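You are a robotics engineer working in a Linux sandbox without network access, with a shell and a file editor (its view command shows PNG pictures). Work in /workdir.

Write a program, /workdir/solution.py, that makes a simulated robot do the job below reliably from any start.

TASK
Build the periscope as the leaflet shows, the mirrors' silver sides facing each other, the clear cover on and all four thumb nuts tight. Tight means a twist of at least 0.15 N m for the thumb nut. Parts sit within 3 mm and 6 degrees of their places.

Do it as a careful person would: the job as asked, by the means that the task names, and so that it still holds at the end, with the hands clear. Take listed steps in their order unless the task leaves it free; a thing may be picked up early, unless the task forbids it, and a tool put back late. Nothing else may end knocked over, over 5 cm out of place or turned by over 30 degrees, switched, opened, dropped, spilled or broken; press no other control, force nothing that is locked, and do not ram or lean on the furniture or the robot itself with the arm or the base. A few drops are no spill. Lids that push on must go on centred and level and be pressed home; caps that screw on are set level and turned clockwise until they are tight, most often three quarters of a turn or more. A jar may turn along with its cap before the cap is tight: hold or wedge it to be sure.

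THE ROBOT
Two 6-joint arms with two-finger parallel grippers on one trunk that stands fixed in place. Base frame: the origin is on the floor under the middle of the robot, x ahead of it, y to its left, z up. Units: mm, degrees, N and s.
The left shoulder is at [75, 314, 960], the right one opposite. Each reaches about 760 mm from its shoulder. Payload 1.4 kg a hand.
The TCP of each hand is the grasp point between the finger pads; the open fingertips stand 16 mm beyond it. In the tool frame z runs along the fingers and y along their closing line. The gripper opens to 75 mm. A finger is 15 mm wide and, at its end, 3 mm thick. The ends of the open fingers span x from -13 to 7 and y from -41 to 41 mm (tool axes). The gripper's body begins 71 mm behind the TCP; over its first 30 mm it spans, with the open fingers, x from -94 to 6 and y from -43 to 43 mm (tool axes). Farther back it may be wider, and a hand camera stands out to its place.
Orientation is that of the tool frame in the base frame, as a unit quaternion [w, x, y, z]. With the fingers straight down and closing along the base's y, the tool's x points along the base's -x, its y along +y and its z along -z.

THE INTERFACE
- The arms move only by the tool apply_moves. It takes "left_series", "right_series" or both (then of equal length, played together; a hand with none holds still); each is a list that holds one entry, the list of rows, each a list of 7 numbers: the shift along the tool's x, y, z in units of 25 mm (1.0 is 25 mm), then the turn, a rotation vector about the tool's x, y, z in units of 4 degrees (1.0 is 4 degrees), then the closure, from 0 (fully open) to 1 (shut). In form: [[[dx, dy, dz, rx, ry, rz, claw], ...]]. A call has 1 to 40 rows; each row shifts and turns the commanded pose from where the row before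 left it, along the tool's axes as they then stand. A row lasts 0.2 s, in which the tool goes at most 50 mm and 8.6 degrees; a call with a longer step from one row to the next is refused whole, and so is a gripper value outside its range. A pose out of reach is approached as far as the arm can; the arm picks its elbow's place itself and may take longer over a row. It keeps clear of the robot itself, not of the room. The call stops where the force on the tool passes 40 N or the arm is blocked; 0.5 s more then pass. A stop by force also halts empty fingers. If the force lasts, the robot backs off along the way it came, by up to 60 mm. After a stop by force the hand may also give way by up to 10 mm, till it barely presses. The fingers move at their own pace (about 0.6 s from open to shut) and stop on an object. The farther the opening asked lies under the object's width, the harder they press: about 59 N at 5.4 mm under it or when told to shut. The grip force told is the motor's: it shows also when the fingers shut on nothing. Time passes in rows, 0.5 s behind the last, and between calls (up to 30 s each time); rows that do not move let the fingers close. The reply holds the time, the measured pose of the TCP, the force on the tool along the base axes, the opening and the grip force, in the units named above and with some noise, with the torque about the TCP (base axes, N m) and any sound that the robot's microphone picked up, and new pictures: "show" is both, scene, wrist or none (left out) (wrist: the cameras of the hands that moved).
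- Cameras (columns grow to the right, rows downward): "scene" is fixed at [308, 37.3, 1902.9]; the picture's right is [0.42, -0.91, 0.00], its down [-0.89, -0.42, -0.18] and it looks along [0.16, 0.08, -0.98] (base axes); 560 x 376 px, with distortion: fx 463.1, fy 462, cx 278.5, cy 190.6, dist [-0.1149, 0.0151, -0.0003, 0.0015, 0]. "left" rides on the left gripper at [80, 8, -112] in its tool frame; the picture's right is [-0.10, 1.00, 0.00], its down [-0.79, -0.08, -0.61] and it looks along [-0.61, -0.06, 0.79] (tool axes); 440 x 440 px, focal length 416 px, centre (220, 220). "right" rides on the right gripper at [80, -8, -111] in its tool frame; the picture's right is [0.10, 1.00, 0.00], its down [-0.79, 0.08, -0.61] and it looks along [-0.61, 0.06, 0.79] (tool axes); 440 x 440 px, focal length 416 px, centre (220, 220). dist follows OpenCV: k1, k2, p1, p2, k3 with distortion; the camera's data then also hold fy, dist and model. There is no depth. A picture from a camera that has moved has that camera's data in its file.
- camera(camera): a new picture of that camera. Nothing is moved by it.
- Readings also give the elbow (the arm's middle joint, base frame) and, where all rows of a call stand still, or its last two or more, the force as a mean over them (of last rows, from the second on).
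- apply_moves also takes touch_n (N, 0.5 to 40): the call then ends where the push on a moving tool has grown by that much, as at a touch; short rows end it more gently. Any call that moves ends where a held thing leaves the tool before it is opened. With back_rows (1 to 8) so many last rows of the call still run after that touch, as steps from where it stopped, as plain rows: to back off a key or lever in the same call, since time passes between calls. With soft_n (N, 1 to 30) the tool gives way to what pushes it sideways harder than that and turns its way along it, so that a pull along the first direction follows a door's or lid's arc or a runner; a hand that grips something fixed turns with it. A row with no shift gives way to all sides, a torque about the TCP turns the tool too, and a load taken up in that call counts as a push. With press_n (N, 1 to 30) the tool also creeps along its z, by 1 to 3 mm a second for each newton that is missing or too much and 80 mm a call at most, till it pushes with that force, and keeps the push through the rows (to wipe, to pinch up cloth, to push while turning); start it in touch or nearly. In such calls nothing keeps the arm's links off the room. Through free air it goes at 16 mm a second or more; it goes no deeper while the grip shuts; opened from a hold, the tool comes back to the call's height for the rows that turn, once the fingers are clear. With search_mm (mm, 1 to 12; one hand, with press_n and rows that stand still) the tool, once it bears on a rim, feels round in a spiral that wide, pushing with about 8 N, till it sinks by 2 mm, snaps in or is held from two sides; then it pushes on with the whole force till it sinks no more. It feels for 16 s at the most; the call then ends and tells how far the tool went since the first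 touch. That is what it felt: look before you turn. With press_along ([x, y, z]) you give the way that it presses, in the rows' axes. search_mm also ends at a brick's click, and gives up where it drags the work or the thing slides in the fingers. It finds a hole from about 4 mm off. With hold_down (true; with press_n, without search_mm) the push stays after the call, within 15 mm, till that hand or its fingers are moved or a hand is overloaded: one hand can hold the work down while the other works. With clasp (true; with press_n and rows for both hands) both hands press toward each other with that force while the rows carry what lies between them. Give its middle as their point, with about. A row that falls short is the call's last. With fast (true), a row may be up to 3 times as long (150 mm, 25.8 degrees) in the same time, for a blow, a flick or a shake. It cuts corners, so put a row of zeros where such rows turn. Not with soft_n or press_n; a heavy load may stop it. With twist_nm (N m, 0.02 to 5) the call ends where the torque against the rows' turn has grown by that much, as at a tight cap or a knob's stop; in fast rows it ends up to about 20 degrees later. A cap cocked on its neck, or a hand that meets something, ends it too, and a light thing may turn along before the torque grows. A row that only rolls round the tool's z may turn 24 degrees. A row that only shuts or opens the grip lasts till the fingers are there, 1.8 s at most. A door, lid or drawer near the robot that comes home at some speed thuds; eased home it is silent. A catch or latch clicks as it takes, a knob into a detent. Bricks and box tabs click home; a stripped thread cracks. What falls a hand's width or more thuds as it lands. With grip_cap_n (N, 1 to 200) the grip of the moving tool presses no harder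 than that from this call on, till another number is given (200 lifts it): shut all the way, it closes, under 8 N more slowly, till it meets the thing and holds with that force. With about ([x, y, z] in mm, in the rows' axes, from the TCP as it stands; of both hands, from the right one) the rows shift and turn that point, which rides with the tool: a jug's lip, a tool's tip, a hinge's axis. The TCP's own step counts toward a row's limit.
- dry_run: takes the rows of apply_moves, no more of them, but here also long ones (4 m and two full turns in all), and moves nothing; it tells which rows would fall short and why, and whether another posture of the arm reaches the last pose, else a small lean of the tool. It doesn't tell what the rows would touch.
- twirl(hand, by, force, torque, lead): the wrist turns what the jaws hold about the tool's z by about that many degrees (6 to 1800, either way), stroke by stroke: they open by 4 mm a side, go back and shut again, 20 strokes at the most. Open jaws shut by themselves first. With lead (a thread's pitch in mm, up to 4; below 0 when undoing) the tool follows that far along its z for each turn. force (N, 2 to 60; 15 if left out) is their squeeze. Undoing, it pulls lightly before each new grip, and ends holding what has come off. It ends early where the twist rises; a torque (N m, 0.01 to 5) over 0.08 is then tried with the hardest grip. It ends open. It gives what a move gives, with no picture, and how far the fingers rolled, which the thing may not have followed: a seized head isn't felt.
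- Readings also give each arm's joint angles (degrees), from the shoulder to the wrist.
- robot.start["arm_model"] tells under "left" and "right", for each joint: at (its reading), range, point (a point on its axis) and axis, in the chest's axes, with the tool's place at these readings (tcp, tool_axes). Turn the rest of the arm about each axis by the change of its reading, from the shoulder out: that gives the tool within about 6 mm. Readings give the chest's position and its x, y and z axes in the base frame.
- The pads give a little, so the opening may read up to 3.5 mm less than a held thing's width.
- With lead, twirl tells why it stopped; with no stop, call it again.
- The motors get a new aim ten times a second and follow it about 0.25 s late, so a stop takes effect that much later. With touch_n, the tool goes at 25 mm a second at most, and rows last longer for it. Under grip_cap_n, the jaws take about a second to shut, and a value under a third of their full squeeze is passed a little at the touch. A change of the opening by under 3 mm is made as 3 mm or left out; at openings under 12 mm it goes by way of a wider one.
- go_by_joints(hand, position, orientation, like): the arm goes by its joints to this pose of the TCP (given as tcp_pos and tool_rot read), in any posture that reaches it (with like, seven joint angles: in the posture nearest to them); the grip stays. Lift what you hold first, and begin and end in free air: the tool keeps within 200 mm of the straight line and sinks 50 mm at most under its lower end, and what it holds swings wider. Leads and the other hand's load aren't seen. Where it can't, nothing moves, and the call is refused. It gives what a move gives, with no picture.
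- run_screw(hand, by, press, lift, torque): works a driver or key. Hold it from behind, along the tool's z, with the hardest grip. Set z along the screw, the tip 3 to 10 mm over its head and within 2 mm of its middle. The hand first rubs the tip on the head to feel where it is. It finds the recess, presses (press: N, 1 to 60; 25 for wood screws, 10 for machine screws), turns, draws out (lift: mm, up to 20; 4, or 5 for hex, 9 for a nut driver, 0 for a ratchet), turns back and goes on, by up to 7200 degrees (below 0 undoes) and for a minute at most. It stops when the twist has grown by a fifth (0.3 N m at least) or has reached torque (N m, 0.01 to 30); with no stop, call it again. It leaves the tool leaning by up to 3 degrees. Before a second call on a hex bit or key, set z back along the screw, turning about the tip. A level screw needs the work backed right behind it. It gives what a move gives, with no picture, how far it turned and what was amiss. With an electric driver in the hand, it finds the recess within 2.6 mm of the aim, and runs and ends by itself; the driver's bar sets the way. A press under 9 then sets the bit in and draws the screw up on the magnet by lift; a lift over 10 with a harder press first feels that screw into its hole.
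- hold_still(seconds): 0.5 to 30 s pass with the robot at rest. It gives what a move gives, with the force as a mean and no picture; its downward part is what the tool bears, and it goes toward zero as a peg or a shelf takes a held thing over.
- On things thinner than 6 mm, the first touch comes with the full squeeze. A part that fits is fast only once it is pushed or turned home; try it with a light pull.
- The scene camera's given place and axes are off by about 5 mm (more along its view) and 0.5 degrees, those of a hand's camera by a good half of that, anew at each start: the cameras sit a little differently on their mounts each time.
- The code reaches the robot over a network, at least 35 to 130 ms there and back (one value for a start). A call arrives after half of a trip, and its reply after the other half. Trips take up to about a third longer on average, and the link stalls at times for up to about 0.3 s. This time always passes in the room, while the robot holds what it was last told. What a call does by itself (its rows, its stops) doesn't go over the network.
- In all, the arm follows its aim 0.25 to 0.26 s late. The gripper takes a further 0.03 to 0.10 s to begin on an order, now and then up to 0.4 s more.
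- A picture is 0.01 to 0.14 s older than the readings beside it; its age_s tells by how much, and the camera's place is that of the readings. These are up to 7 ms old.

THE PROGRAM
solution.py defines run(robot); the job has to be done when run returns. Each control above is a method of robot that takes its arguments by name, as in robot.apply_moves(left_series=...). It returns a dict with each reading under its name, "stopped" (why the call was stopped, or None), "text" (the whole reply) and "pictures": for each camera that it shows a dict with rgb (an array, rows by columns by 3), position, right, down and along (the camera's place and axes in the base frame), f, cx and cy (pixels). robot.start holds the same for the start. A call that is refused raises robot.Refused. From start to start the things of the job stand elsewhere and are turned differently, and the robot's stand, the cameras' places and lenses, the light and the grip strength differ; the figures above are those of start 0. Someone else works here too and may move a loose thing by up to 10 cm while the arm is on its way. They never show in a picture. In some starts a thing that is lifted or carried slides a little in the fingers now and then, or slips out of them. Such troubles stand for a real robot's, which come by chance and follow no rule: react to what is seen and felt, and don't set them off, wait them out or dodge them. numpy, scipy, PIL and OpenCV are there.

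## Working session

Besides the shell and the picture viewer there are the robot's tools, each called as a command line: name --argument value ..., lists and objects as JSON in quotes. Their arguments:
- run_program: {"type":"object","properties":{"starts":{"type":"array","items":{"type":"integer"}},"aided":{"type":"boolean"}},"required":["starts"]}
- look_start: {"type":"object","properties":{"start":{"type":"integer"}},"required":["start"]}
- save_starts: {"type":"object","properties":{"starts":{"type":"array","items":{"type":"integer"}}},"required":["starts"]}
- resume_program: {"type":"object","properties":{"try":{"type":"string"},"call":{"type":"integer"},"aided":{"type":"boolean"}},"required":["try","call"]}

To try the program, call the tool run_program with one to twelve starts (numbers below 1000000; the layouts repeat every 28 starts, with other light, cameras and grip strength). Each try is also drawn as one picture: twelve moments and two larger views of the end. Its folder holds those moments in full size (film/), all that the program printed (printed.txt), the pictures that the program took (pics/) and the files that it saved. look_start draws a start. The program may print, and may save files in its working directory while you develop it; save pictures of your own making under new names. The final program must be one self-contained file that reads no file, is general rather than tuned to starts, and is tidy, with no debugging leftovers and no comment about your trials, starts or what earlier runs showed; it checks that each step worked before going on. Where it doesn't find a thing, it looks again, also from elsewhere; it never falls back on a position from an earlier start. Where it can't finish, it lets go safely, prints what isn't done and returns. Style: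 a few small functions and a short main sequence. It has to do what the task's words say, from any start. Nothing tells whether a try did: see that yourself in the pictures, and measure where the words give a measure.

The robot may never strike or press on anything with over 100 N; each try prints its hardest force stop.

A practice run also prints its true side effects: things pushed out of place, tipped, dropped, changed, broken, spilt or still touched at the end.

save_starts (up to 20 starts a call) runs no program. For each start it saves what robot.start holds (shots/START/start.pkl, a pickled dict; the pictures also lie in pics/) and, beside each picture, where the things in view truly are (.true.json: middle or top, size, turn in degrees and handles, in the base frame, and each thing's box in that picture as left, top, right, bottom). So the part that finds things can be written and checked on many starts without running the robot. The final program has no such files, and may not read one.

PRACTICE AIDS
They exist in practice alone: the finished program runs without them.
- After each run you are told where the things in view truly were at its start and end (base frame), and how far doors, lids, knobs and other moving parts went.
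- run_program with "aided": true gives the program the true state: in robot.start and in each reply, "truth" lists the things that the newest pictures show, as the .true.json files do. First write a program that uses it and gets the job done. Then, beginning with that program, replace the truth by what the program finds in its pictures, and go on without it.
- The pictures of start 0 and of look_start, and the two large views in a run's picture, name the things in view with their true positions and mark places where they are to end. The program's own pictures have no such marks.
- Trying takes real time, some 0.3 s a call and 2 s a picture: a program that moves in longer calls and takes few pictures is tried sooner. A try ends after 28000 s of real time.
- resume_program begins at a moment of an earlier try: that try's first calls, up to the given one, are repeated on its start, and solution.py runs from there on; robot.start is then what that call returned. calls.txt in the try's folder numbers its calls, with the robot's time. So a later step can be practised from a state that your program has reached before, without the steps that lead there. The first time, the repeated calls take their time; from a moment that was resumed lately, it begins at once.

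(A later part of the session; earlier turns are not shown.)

run_program --starts '[57,75,82,78,83]'

```text
start 57: the program ran to its end; ended at 2345 s after 1563 calls; force stops 0; side effects: none; picture: runs/020_start57/film.png
truly, at the start (base frame, mm): grooved periscope board middle [552.0, 76.0, 782.0], turned -56.0 degrees; long wall middle [603.0, 338.0, 776.0], turned -90.0 degrees; long wall middle [551.0, 338.0, 776.0], turned -90.0 degrees; end wall middle [499.0, 390.0, 776.0], turned -90.0 degrees; end wall middle [499.0, 286.0, 776.0], turned -90.0 degrees; window pane middle [447.0, 390.0, 776.0], turned -90.0 degrees; window pane middle [447.0, 286.0, 776.0], turned -90.0 degrees; red-backed mirror middle [395.0, 390.0, 776.0], turned -90.0 degrees; red-backed mirror middle [395.0, 286.0, 776.0], turned -90.0 degrees; periscope cover middle [500.0, -206.0, 768.0], turned 0.0 degrees; thumb nut middle [482.0, -382.0, 749.0], turned -111.0 degrees; thumb nut middle [394.0, -380.0, 753.0], turned 0.0 degrees; thumb nut middle [531.0, -394.0, 749.0], turned -143.0 degrees; thumb nut middle [609.0, -366.0, 753.0], turned 2.0 degrees; wall rack middle [499.0, 338.0, 748.0], turned -90.0 degrees; cover board middle [500.0, -242.0, 746.0], turned -90.0 degrees
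truly, at the end (base frame, mm): grooved periscope board middle [401.0, 20.0, 782.0], turned -79.0 degrees; long wall middle [370.0, -27.0, 777.0], turned -79.0 degrees; long wall middle [431.0, 66.0, 777.0], turned 101.0 degrees; end wall middle [421.0, -83.0, 777.0], turned -169.0 degrees; end wall middle [381.0, 122.0, 777.0], turned -169.0 degrees; window pane middle [453.0, -42.0, 777.0], turned 101.0 degrees; window pane middle [349.0, 81.0, 777.0], turned 101.0 degrees; red-backed mirror middle [414.0, -46.0, 777.0], turned 146.0 degrees; red-backed mirror middle [388.0, 84.0, 777.0], turned -34.0 degrees; periscope cover middle [400.0, 20.0, 822.0], turned 101.0 degrees; thumb nut middle [426.0, 146.0, 821.0], turned 174.0 degrees; thumb nut middle [375.0, -106.0, 821.0], turned 109.0 degrees; thumb nut middle [330.0, 127.0, 821.0], turned -107.0 degrees; thumb nut middle [472.0, -88.0, 821.0], turned -131.0 degrees; wall rack middle [471.0, 339.0, 748.0], turned -88.0 degrees; cover board middle [500.0, -242.0, 746.0], turned -90.0 degrees
nut 3: 0.28 N m at the wrist
nut 2: 0.29 N m at the wrist
nut 4: 0.31 N m at the wrist
nut 3: 0.35 N m at the wrist
nut 4: 0.29 N m at the wrist
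nut 1: 0.34 N m at the wrist
nut 2: 0.27 N m at the wrist
nut 1: 0.30 N m at the wrist
The periscope is built.

start 75: the program ran to its end; ended at 1085 s after 828 calls; force stops 0; side effects: none; picture: runs/020_start75/film.png
truly, at the start (base frame, mm): grooved periscope board middle [580.0, 3.0, 782.0], turned 44.0 degrees; long wall middle [653.0, 288.0, 776.0], turned -90.0 degrees; long wall middle [601.0, 288.0, 776.0], turned -90.0 degrees; end wall middle [549.0, 340.0, 776.0], turned -90.0 degrees; end wall middle [549.0, 236.0, 776.0], turned -90.0 degrees; window pane middle [497.0, 340.0, 776.0], turned -90.0 degrees; window pane middle [497.0, 236.0, 776.0], turned -90.0 degrees; red-backed mirror middle [445.0, 340.0, 776.0], turned -90.0 degrees; red-backed mirror middle [445.0, 236.0, 776.0], turned -90.0 degrees; periscope cover middle [550.0, -256.0, 768.0], turned 0.0 degrees; thumb nut middle [635.0, -354.0, 761.0], turned 1.0 degrees; thumb nut middle [509.0, -368.0, 761.0], turned 127.0 degrees; thumb nut middle [562.0, -422.0, 753.0], turned 3.0 degrees; thumb nut middle [635.0, -415.0, 753.0], turned 179.0 degrees; wall rack middle [549.0, 288.0, 748.0], turned -90.0 degrees; cover board middle [550.0, -292.0, 746.0], turned -90.0 degrees
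truly, at the end (base frame, mm): grooved periscope board middle [445.0, 52.0, 782.0], turned 32.0 degrees; long wall middle [500.0, 40.0, 777.0], turned -148.0 degrees; long wall middle [390.0, 64.0, 777.0], turned -148.0 degrees; end wall middle [533.0, 107.0, 777.0], turned 122.0 degrees; end wall middle [357.0, -4.0, 777.0], turned 122.0 degrees; window pane middle [484.0, 122.0, 777.0], turned -148.0 degrees; window pane middle [406.0, -19.0, 777.0], turned -148.0 degrees; red-backed mirror middle [501.0, 87.0, 777.0], turned -103.0 degrees; red-backed mirror middle [389.0, 17.0, 777.0], turned 77.0 degrees; periscope cover middle [550.0, -256.0, 768.0], turned 0.0 degrees; thumb nut middle [635.0, -354.0, 761.0], turned 1.0 degrees; thumb nut middle [509.0, -368.0, 761.0], turned 127.0 degrees; thumb nut middle [562.0, -422.0, 753.0], turned 3.0 degrees; thumb nut middle [635.0, -415.0, 753.0], turned 179.0 degrees; wall rack middle [458.0, 290.0, 747.0], turned -90.0 degrees; cover board middle [550.0, -292.0, 746.0], turned -90.0 degrees
put_rack_back: the rack does not go back
put_rack_back: the rack does not go back
put_rack_back: the rack does not go back
put_rack_back: the rack does not go back
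put_rack_back: the rack does not go back
Not done: the rack in its place; the cover; thumb nut 1; thumb nut 2; thumb nut 3; thumb nut 4; tightening the thumb nuts.

start 82: the program ran to its end; ended at 2365 s after 1648 calls; force stops 0; side effects: none; picture: runs/020_start82/film.png
truly, at the start (base frame, mm): grooved periscope board middle [563.0, -25.0, 782.0], turned 53.0 degrees; long wall middle [653.0, 238.0, 776.0], turned -90.0 degrees; long wall middle [601.0, 238.0, 776.0], turned -90.0 degrees; end wall middle [549.0, 290.0, 776.0], turned -90.0 degrees; end wall middle [549.0, 186.0, 776.0], turned -90.0 degrees; window pane middle [497.0, 290.0, 776.0], turned -90.0 degrees; window pane middle [497.0, 186.0, 776.0], turned -90.0 degrees; red-backed mirror middle [445.0, 290.0, 776.0], turned -90.0 degrees; red-backed mirror middle [445.0, 186.0, 776.0], turned -90.0 degrees; periscope cover middle [496.0, -265.0, 768.0], turned 1.0 degrees; thumb nut middle [414.0, -424.0, 761.0], turned -146.0 degrees; thumb nut middle [517.0, -442.0, 761.0], turned -176.0 degrees; thumb nut middle [560.0, -382.0, 761.0], turned 89.0 degrees; thumb nut middle [622.0, -454.0, 753.0], turned 7.0 degrees; cover board middle [523.0, -343.0, 746.0], turned -82.0 degrees; wall rack middle [549.0, 238.0, 748.0], turned -90.0 degrees
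truly, at the end (base frame, mm): grooved periscope board middle [432.0, -65.0, 782.0], turned -79.0 degrees; long wall middle [402.0, -111.0, 777.0], turned -79.0 degrees; long wall middle [462.0, -18.0, 777.0], turned -78.0 degrees; end wall middle [453.0, -167.0, 777.0], turned 11.0 degrees; end wall middle [411.0, 38.0, 777.0], turned 12.0 degrees; window pane middle [484.0, -126.0, 777.0], turned 101.0 degrees; window pane middle [380.0, -4.0, 777.0], turned 101.0 degrees; red-backed mirror middle [445.0, -129.0, 777.0], turned 146.0 degrees; red-backed mirror middle [419.0, 0.0, 777.0], turned -33.0 degrees; periscope cover middle [432.0, -65.0, 822.0], turned -79.0 degrees; thumb nut middle [360.0, 42.0, 821.0], turned -140.0 degrees; thumb nut middle [456.0, 62.0, 821.0], turned -89.0 degrees; thumb nut middle [408.0, -191.0, 821.0], turned -18.0 degrees; thumb nut middle [504.0, -171.0, 821.0], turned -6.0 degrees; cover board middle [523.0, -343.0, 746.0], turned -82.0 degrees; wall rack middle [534.0, 240.0, 748.0], turned -82.0 degrees
fit_cover: the right hand lost what it carried
nut 2: 0.29 N m at the wrist
nut 3: 0.28 N m at the wrist
nut 4: 0.29 N m at the wrist
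nut 3: 0.27 N m at the wrist
nut 4: 0.28 N m at the wrist
nut 1: 0.28 N m at the wrist
nut 2: 0.28 N m at the wrist
nut 1: 0.28 N m at the wrist
The periscope is built.

start 78: the program ran to its end; ended at 2354 s after 1619 calls; force stops 0; side effects: ps side on the floor; ps long0 on the floor; ps long1 on the floor; ps end0 on the floor; ps end1 on the floor; ps window0 on the floor; picture: runs/020_start78/film.png
truly, at the start (base frame, mm): grooved periscope board middle [597.0, 35.0, 782.0], turned 28.0 degrees; long wall middle [653.0, 288.0, 776.0], turned -90.0 degrees; long wall middle [601.0, 288.0, 776.0], turned -90.0 degrees; end wall middle [549.0, 340.0, 776.0], turned -90.0 degrees; end wall middle [549.0, 236.0, 776.0], turned -90.0 degrees; window pane middle [497.0, 340.0, 776.0], turned -90.0 degrees; window pane middle [497.0, 236.0, 776.0], turned -90.0 degrees; red-backed mirror middle [445.0, 340.0, 776.0], turned -90.0 degrees; red-backed mirror middle [445.0, 236.0, 776.0], turned -90.0 degrees; periscope cover middle [559.0, -223.0, 768.0], turned 16.0 degrees; thumb nut middle [526.0, -350.0, 761.0], turned 133.0 degrees; thumb nut middle [408.0, -428.0, 753.0], turned 117.0 degrees; thumb nut middle [598.0, -363.0, 761.0], turned -52.0 degrees; thumb nut middle [682.0, -379.0, 761.0], turned -57.0 degrees; cover board middle [550.0, -292.0, 746.0], turned -90.0 degrees; wall rack middle [549.0, 288.0, 748.0], turned -90.0 degrees
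truly, at the end (base frame, mm): grooved periscope board middle [217.0, -319.0, 42.0], turned -154.0 degrees; long wall middle [164.0, -300.0, 37.0], turned -154.0 degrees; long wall middle [270.0, -336.0, 37.0], turned 26.0 degrees; end wall middle [123.0, -365.0, 37.0], turned -64.0 degrees; end wall middle [311.0, -274.0, 37.0], turned -64.0 degrees; window pane middle [264.0, -254.0, 37.0], turned 26.0 degrees; red-backed mirror middle [159.0, -347.0, 37.0], turned 71.0 degrees; red-backed mirror middle [276.0, -289.0, 37.0], turned -109.0 degrees; periscope cover middle [218.0, -318.0, 82.0], turned -154.0 degrees; thumb nut middle [303.0, -223.0, 82.0], turned 107.0 degrees; thumb nut middle [89.0, -327.0, 82.0], turned -35.0 degrees; thumb nut middle [682.0, -383.0, 761.0], turned -53.0 degrees; wall rack middle [534.0, 288.0, 748.0], turned -83.0 degrees; cover board middle [553.0, -296.0, 746.0], turned -89.0 degrees
fit_nut: the board is not where the arm can work on it
fit_nut: the board is not to be seen
fit_nut: the board is not to be seen
fit_nut: the board is not to be seen
fit_nut: the board is not to be seen
Not done: thumb nut 4; tightening the thumb nuts.

start 83: the program ran to its end; ended at 2199 s after 1536 calls; force stops 0; side effects: none; picture: runs/020_start83/film.png
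truly, at the start (base frame, mm): grooved periscope board middle [600.0, 67.0, 782.0], turned 9.0 degrees; long wall middle [653.0, 288.0, 776.0], turned -90.0 degrees; long wall middle [601.0, 288.0, 776.0], turned -90.0 degrees; end wall middle [549.0, 340.0, 776.0], turned -90.0 degrees; end wall middle [549.0, 236.0, 776.0], turned -90.0 degrees; window pane middle [497.0, 340.0, 776.0], turned -90.0 degrees; window pane middle [497.0, 236.0, 776.0], turned -90.0 degrees; red-backed mirror middle [445.0, 340.0, 776.0], turned -90.0 degrees; red-backed mirror middle [445.0, 236.0, 776.0], turned -90.0 degrees; periscope cover middle [548.0, -258.0, 768.0], turned 1.0 degrees; thumb nut middle [403.0, -354.0, 752.0], turned -80.0 degrees; thumb nut middle [500.0, -383.0, 761.0], turned -171.0 degrees; thumb nut middle [581.0, -364.0, 761.0], turned -89.0 degrees; thumb nut middle [679.0, -365.0, 761.0], turned -115.0 degrees; cover board middle [549.0, -294.0, 746.0], turned -89.0 degrees; wall rack middle [549.0, 288.0, 748.0], turned -90.0 degrees
truly, at the end (base frame, mm): grooved periscope board middle [423.0, 17.0, 782.0], turned 79.0 degrees; long wall middle [470.0, 48.0, 777.0], turned 78.0 degrees; long wall middle [377.0, -14.0, 777.0], turned -101.0 degrees; end wall middle [445.0, 118.0, 777.0], turned 169.0 degrees; end wall middle [402.0, -85.0, 777.0], turned 169.0 degrees; window pane middle [399.0, 93.0, 777.0], turned -102.0 degrees; window pane middle [448.0, -60.0, 777.0], turned -102.0 degrees; red-backed mirror middle [437.0, 81.0, 777.0], turned -57.0 degrees; red-backed mirror middle [410.0, -48.0, 777.0], turned 123.0 degrees; periscope cover middle [423.0, 16.0, 822.0], turned 79.0 degrees; thumb nut middle [399.0, 143.0, 821.0],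 turned 70.0 degrees; thumb nut middle [495.0, 124.0, 821.0], turned 62.0 degrees; thumb nut middle [448.0, -110.0, 822.0], turned -44.0 degrees; wall rack middle [541.0, 289.0, 748.0], turned -81.0 degrees; cover board middle [549.0, -294.0, 746.0], turned -89.0 degrees
fit_nut: a nut lies where the hand cannot take it
nut 1: 0.30 N m at the wrist
nut 4: 0.27 N m at the wrist
nut 3: 0.30 N m at the wrist
nut 4: 0.30 N m at the wrist
nut 3: 0.30 N m at the wrist
nut 2: 0.31 N m at the wrist
nut 1: 0.29 N m at the wrist
nut 2: 0.30 N m at the wrist
The periscope is built.
```

```bash
cd /workdir; ls runs | tail -20; wc -l src/*.py; grep -E 'FAILED|DONE' runs/020_start75/dbg.txt | head -20
```

```text
016_start3
016_start4
016_start7
016_start9
017_start0
017_start10
017_start2
017_start21
017_start3
018_start33
018_start34
018_start39
018_start41
018_start43
019_start34
020_start57
020_start75
020_start78
020_start82
020_start83
  348 src/a_base.py
  479 src/b_see.py
  175 src/c_things.py
  249 src/d_move.py
  260 src/e_parts.py
  400 src/f_nuts.py
   53 src/g_main.py
 1964 total
[58] DONE finding the things
[120] DONE the end wall in groove 1
[159] DONE the end wall in groove 2
[224] DONE the long wall in groove 3
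[287] DONE the long wall in groove 4
[327] DONE the pane in groove 5
[366] DONE the pane in groove 6
[402] DONE the mirror in groove 7
[441] DONE the mirror in groove 8
[516] FAILED put_rack_back () the rack does not go back
[595] FAILED put_rack_back () the rack does not go back
[672] FAILED put_rack_back () the rack does not go back
[748] FAILED put_rack_back () the rack does not go back
[825] FAILED put_rack_back () the rack does not go back
```

```bash
cd /workdir; cat dev/d.sh; cat dev/n.sh; cat dev/ed.py; ls src dev
```

```text
#!/bin/bash
# usage: d.sh run [from] [to] : filtered debug log
awk -v a=${2:-0} -v b=${3:-99999} '{n=substr($1,2)+0; if(n>=a&&n<=b)print}' /workdir/runs/$1/dbg.txt | grep -v "${4:-\] measure.*True}" | cut -c1-${W:-170}
#!/bin/bash
# nut stage summary
n=${2:-$(grep "DONE the cover" /workdir/runs/$1/dbg.txt | tr -d '[]' | cut -d' ' -f1)}
W=${W:-140} /workdir/dev/d.sh $1 $n ${3:-9999} "zzz" | grep -v "   estimate\|stroke\|measure.*cover's\|measure.*True\|  ! .*torque grew\|TIME\|find_nut\|nut again\|spots\|work place\|grasp r\|in hand nut\|set down"
import os
def sub(f,a,b,n=1):
    s=open(f).read(); assert a in s,(f,a); open(f,'w').write(s.replace(a,b,n))
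def between(f,a,b,new):
    s=open(f).read(); i=s.index(a); j=s.index(b,i+1) if b else len(s); open(f,'w').write(s[:i]+new+s[j:])
A,B,C,D,E,F,G=['/workdir/src/'+n for n in sorted(os.listdir('/workdir/src'))][:7]
H='/workdir/dev/hook.py'
dev:
__pycache__
build.py
c0.py
c1.py
c2.py
c3.py
c4.py
c5.py
c6.py
c7.py
c8.py
core.py
d.sh
d007.pkl
d_true.pkl
e1.py
e2.py
e3.py
e4.py
e5.py
e6.py
e6p.py
e7.py
ed.py
f1.py
f2.py
g1.py
h1.py
h2.py
h3.py
h4.py
h5.py
h6.py
hook.py
k1.py
k2.out
k2.py
k3.py
k4.py
lay.py
logs.py
m1.py
m2.py
m3.py
m4.py
m4b.py
m5.py
m6.py
m7.py
n.sh
n1.py
n2.py
n3.py
n4.py
p.py
prog.py
q1.py
q2.py
q3.py
q4.py
q5.py
q6.py
q7.py
r1.py
r2.py
replay.py
res.sh
rp.py
s.py
sheet.py
t1.py
t2.py
t3.py
t4.py
u1.py
u2.py
u3.py
u4.py
u5.py
u6.py
vis.py

src:
a_base.py
b_see.py
c_things.py
d_move.py
e_parts.py
f_nuts.py
g_main.py
```

```bash
cd /workdir; cat src/a_base.py
```

```text
"""Builds the periscope: walls, panes, mirrors, cover, thumb nuts.

Lengths are in mm and angles in degrees; poses are 4 x 4 matrices.  The hand cameras do all the
seeing.  Every picture of the board or the rack also refines the arms' joint offsets.
"""
from contextlib import contextmanager, suppress
from itertools import chain, product

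import cv2
import numpy as np
from numpy.linalg import inv, norm
from scipy.ndimage import binary_dilation
from scipy.spatial.transform import Rotation

TABLE, TRAY_TOP = 740.0, 757.0
THICK, HEIGHT, SUNK = 8.0, 58.0, 10.0
LENGTH = {"end wall": 63.0, "long wall": 137.0, "pane": 75.0, "mirror": 70.0}
# In the leaflet's order.  A mirror's silver side is to face along its groove's y.
GROOVES = [(kind, s * x, s * y, angle + 90 - 90 * s) for kind, x, y, angle in (
    ("end wall", 104, 0, 90), ("long wall", -39.5, 39, 0), ("pane", 70.5, 39, 180),
    ("mirror", 66, 0, 45)) for s in (1, -1)]
SLOTS = [("long wall", 104, 0, 90), ("long wall", 52, 0, 90)] + [
    (kind, x, y, 90) for kind, x in (("end wall", 0), ("pane", -52), ("mirror", -104))
    for y in (52, -52)]
STUDS, STUD_TOP = list(product((119, -119), (49, -49))), 65.5
# Outline of a finger in the tool frame, with y counted from its pad.
FINGER_BACK = np.array([[5.8, 2.8, 14.5], [5.91, 7.48, -12.03], [6.14, 19.45, -41.11]])
FINGER_PAD = np.array([[4, .15, 15.42], [-5.25, .12, 15.38], [-17.92, .11, 1.12],
                       [-45.13, 1.92, -29.38]])
# Cuts through a finger: tool z, how far it reaches along the tool's x, and its thickness.
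FINGER_SECTIONS = [(15.5, -5.3, 2.8), (12.5, -8, 3.2), (8.5, -11.4, 3.9), (1.5, -17.6, 5.1),
                   (-5.5, -24, 6.3), (-12.5, -30, 7.7), (-20.5, -37, 11), (-29.5, -45, 15),
                   (-40, -64, 19), (-50, -83, 23), (-61, -94, 28)]
TIP = 15.5
UP, HALF_TURN = np.array([0.0, 0.0, 1.0]), np.arange(-90, 90, 4)


class Failed(Exception):
    """A step did not work."""


# ---------------------------------------------------------------- geometry

def pose(position=(0, 0, 0), rotation=np.eye(3)):
    T = np.eye(4)
    T[:3, :3], T[:3, 3] = rotation, position
    return T


def shift(x=0.0, y=0.0, z=0.0):
    return pose((x, y, z))


def turn(x=0.0, y=0.0, z=0.0):
    return pose(rotation=cv2.Rodrigues(np.radians([x, y, z]))[0])


def twist(T):
    return np.r_[T[:3, 3], Rotation.from_matrix(T[:3, :3]).as_rotvec(degrees=True)]


def untwist(v):
    return shift(*v[:3]) @ turn(*v[3:])


def gap(A, B):
    """Shift and turn from pose A to pose B, along the base axes."""
    return np.r_[B[:3, 3] - A[:3, 3], twist(B @ inv(A))[3:]]


def nudged(T, v):
    return pose(T[:3, 3] + v[:3], (turn(*v[3:]) @ T)[:3, :3])


def apply(T, points):
    """Points moved by a pose, or a list of them by each pose of an array."""
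    origin = T[:3, 3] if T.ndim == 2 else T[..., None, :3, 3]
    return np.asarray(points, float) @ T[..., :3, :3].swapaxes(-1, -2) + origin


def level(place, z):
    """The pose at height z for a place (x, y, yaw), or for an array of places."""
    x, y, yaw = np.moveaxis(np.asarray(place, float), -1, 0)
    c, s, o = np.cos(np.radians(yaw)), np.sin(np.radians(yaw)), 0 * x
    rows = [[c, -s, o, x], [s, c, o, y], [o, o, o + 1, o + z], [o, o, o, o + 1]]
    return np.moveaxis(np.array(rows), (0, 1), (-2, -1))


def unit(v):
    return v / (norm(v, axis=-1, keepdims=True) + 1e-12)


def wrap(angle, period=360):
    return (angle + period / 2) % period - period / 2


def bearing(v):
    return np.degrees(np.arctan2(v[1], v[0]))


def facing(azimuth, lean=0.0):
    """Fingers down, the camera looking toward azimuth; lean swings the fingertips that way."""
    return turn(z=azimuth) @ turn(y=180 - lean)


def raised(T, by):
    return shift(z=by) @ T


def corners(half):
    return np.array(list(product((1, -1), repeat=3))) * half


def clearance(points, blocks):
    """How far lists of points keep from blocks: (pose of the top, half sizes, rounding)."""
    least = np.full(points.shape[:-2], np.inf)
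    for T, half, rounding in blocks:
        local = apply(inv(T), points)
        beyond = abs(local[..., :2]) - half[:2]
        aside = norm(np.maximum(beyond, 0), axis=-1) + np.minimum(beyond.max(-1), 0) - rounding
        least = np.minimum(least, np.maximum(aside, local[..., 2]).min(-1))
    return least


def hand_outline(opening):
    """Points on the gripper's body, the camera and the fingers, in the tool frame."""
    points = list(product((6, -44, -94), (-43, 0, 43), (-71, -101)))
    points += [(x, y, z) for x, z in ((95, -100), (109, -118)) for y in (-29, -8, 13)]
    for z, far, thick in FINGER_SECTIONS:
        points += [(x, side * (opening / 2 + y), z)
                   for x, y, side in product((6, far / 2, far), (0, thick), (1, -1))]
    return np.array(points)


# ---------------------------------------------------------------- the arms

class Arm:
    """One arm.  Poses are true poses: the readings corrected by the joint offsets."""

    # From the shoulder out: each joint's place in the link before it, and its axis.
    LINKS = [((0, 0, 0), 2), ((20, 0, 0), 1), ((0, 0, 264), 1), ((-60, 0, 245), 1),
             ((0, 0, 74), 0), ((0, 0, 0), 2)]
    TOOL = np.array([44, 0, 166.3])
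    SAG = np.array([0, .05, .3, .4, 1, 0])

    def __init__(self, robot, side, errors, obstacles):
        self.robot, self.side, self.obstacles = robot, side, obstacles
        self.offsets, self.mount_error = errors[:6], errors[6:]
        self.root = np.r_[robot.start["arm_model"][side]["point"][0][:2],
                          robot.start["chest position"][2]]
        self.claw, self.balance = 0.0, np.ones(3, np.float32)
        self.origin = None  # where the hand took what it carries
        self.take(robot.start)
        self.command = self.reading
        camera = robot.start["pictures"][side]
        axes = Rotation.from_matrix(np.c_[camera["right"], camera["down"], camera["along"]])
        self.given_mount = inv(self.reading) @ pose(camera["position"], axes.as_matrix())

    def chain(self, q):
        """The tool's pose and each joint's axis and place."""
        T, axes, points = pose(self.root), [], []
        for (place, k), angle in zip(self.LINKS, q):
            T = T @ pose(place, turn(*np.eye(3)[k] * angle)[:3, :3])
            axes.append(T[:3, k])
            points.append(T[:3, 3])
        return T @ pose(self.TOOL), np.array(axes), np.array(points)

    def solve(self, T):
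        """The joint angles for a pose or an array of them, and the span from shoulder to wrist."""
        axes = T[..., :3, :3]
        x, y, z = np.moveaxis(T[..., :3, 3] - axes @ self.TOOL - self.root, -1, 0)
        out = bearing([x, y])
        axes = level(np.stack([x, y, -out], -1), 0)[..., :3, :3] @ axes
        axes = np.moveaxis(axes, (-2, -1), (0, 1))
        pitch = wrap(bearing(axes[::-2, 2]) - 150) + 150
        ahead = np.hypot(x, y) - 20 - 74 * np.sin(np.radians(pitch))
        above = z - 74 * np.cos(np.radians(pitch))
        span, upper, fore = np.hypot(ahead, above), 264, np.hypot(60, 245)
        bend = np.arccos(np.clip((span ** 2 - upper ** 2 - fore ** 2) / (2 * upper * fore), -1, 1))
        shoulder = bearing([above, ahead]) - bearing([upper + fore * np.cos(bend),
                                                      fore * np.sin(bend)])
        elbow = np.degrees(bend) + bearing([245, 60])
        return np.stack([out, shoulder, elbow, pitch - shoulder - elbow,
                         -np.degrees(np.arcsin(axes[1, 2])), bearing(axes[1, 1::-1])], -1), span

    def sag(self, q):
        T, axes, at = self.chain(q)
        loads = [(apply(T, [-20, 0, -110]), 1), (at[3], .5), ((at[2] + at[3]) / 2, .8),
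                 (at[2], .8), ((at[1] + at[2]) / 2, 1)]
        levers = [sum((p - at[j]) * kg for p, kg in loads[:n])
                  for j, n in enumerate((5, 5, 3, 1, 1, 1))]
        return self.SAG * (axes * np.cross(levers, -0.0098 * UP)).sum(1)

    def joints_for(self, T):
        """The joint readings at which the tool truly has pose T."""
        q = self.solve(T)[0] - self.offsets
        return q - self.sag(q)

    def room(self, *poses):
        """The degrees that the tightest joint has to spare at these poses (or arrays of them)."""
        q, span = self.solve(np.array(poses))
        _, _, elbow, pitch, yaw, roll = np.moveaxis(q - self.offsets, -1, 0)
        return np.min([(515.5 - span) / 2, 150 - elbow, elbow - 17.5, 88 - abs(pitch),
                       70 - abs(yaw), 118 - abs(roll)], axis=(0, 1))

    @property
    def pose(self):
        return self.chain(self.bent + self.offsets)[0]

    @property
    def mount(self):
        return self.given_mount @ untwist(self.mount_error)

    def take(self, reply):
        """Keeps the readings of a reply."""
        self.reply = reply  # dev
        w, x, y, z = reply[self.side + "_tool_rot"]
        self.reading = pose(reply[self.side + "_tcp_pos"],
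                            Rotation.from_quat([x, y, z, w]).as_matrix())
        self.q = self.solve(self.reading)[0]
        self.bent = self.q + self.sag(self.q)
        self.opening = reply[self.side + "_opening"]
        self.force = np.array(reply[self.side + "_force"])  # dev
        self.torque = reply[self.side + "_wrist_torque"][2]
        return reply

    def play(self, path, still=0, **options):
        """Commands the tool through a list of poses in the readings' terms."""
        rows, last = [], self.command
        for T in list(path) + [path[-1]] * still:
            rows.append([*map(float, twist(inv(last) @ T) / np.repeat([25, 4], 3)), self.claw])
            last = T
        for first in range(0, len(rows), 40):
            series = {self.side + "_series": [rows[first:first + 40]]}
            reply = self.take(self.robot.apply_moves(**series, **options))
            cut_short = reply["stopped"] or "out of reach" in reply["text"]
            self.command = self.reading if cut_short else last
            if self.origin is not None and self.opening < 3:
                self.origin = None
                raise Failed(f"the {self.side} hand lost what it carried")
            if cut_short:
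                break
        return reply

    def line(self, start, end, step):
        way = gap(start, end)
        count = int(max(norm(way[:3]) / step, norm(way[3:]) / 7)) + 1
        return [nudged(start, way * (k + 1) / count) for k in range(count)]

    def reading_for(self, T):
        return self.chain(self.joints_for(T))[0]

    def move(self, *poses, step=25, **options):
        """Goes along straight lines."""
        path = [self.command]
        for T in poses:
            path += self.line(path[-1], self.reading_for(T), step)
        return self.play(path[1:], **options)

    def over(self, way):
        """The poses of a way, raised until the hand clears all obstacles."""
        heights = way[:, 2, 3]
        for lowest in min(heights[0], heights[-1]) + np.arange(0, 200, 10):
            poses = [self.above(T, by) if by > 0 else T for T, by in zip(way, lowest - heights)]
            if clearance(apply(np.array(poses), hand_outline(75)), self.obstacles()).min() > 18:
                break
        return poses

    def travel(self, T):
        """Goes through free air, turning the way that the joints allow."""
        self.follow()
        start, end = self.solve(self.command)[0], self.joints_for(T)
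        joints = np.linspace(start, end, int(abs(end - start).max() / 6) + 2)
        way, path = np.array([self.chain(q)[0] for q in joints]), [self.command]
        for point in [*self.over(way), way[-1]]:
            if norm(gap(path[-1], point)) > 0.1 or len(path) == 1:
                path += self.line(path[-1], point, 40)
        if self.play(path[1:])["stopped"]:
            raise Failed(f"the {self.side} arm was stopped on its way")
        slack = gap(self.reading, path[-1])
        if norm(slack[:3]) > 6 or norm(slack[3:]) > 2:
            self.command = self.reading
            self.move(T)
        self.follow()

    def follow(self):
        """The robot's own command is never told, but a free hand rests close to it."""
        self.command = nudged(self.command, gap(self.command, self.reading) / 2)

    def settle(self, T, within=0.5, tries=5):
        """Goes to T and works the joints' friction out."""
        goal = self.reading_for(T)
        self.move(T, step=8)
        for _ in range(tries):
            miss = gap(self.reading, goal)
            if norm(miss[:2]) < within and abs(miss[2]) < 2 and norm(miss[3:]) < within:
                break
            aim = nudged(self.command, miss * [0.8, 0.8, 0.6, 0.8, 0.8, 0.8])
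            if norm(gap(goal, aim)[:3]) > 7:
                return
            self.play(self.line(self.command, aim, 8))
        self.command = self.reading

    def haul(self, way):
        """Drags a load along a way, bending the soft wrist against it as far as it gives."""
        bend, onward = np.zeros(6), gap(self.pose, way[-1])
        for k, T in enumerate([*way[::2], *[way[-1]] * 5]):
            q = self.joints_for(T)
            stopped = self.play(self.line(self.command, self.chain(q + bend)[0], 8))["stopped"]
            miss = gap(way[-1], self.pose)
            if stopped or k >= len(way) / 2 and (norm(miss[:2]) < 3 or miss @ onward > 0):
                break
            bend[3:] = np.clip(bend + 0.7 * (q - self.q), -18, 18)[3:]

    def relax(self):
        """Stops pushing on whatever the tool touches."""
        self.play(self.line(self.command, self.reading, 8))

    def grip(self, opening, force=200):
        self.claw = float(np.clip(1 - opening / 75, 0, 1))
        self.play([self.command], still=1, grip_cap_n=force)
        return self.opening

    def above(self, T, height):
        """T raised, and leaning outward as far as the arm needs to get there."""
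        axis = unit(np.cross(T[:3, 3] - self.root, UP))
        poses = np.array([nudged(T, np.r_[UP * height, axis * lean]) for lean in range(0, 45, 3)])
        return poses[np.minimum(self.room(poses), 3).argmax()]

    def aimed(self, target, distance, orientation):
        """The pose from which the camera sees target between the fingertips."""
        camera = orientation @ self.mount
        sight = unit(apply(orientation, [0, 0, TIP]) - camera[:3, 3])
        return shift(*(target - camera[:3, 3] - sight * distance)) @ orientation

    def look(self):
        self.take(self.robot.hold_still(seconds=0.5))
        return View(self, self.robot.camera(camera=self.side)["pictures"][self.side])

    def look_at(self, target, distance, aside=0, lowest=TABLE + 100):
        """A view of a point, as nearly from above as the arm can get it."""
        out = bearing(target - self.root)
        poses = np.array([self.aimed(target, distance, facing(out + aside * share, lean))
                          for share in (1, 0.5) for lean in range(0, 41, 5)])
        poses[:, 2, 3] = np.maximum(poses[:, 2, 3], lowest)
        T = self.above(poses[np.minimum(self.room(poses), 3).argmax()], 0)
        self.travel(self.over(T[None])[0])
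        return self.look()
```

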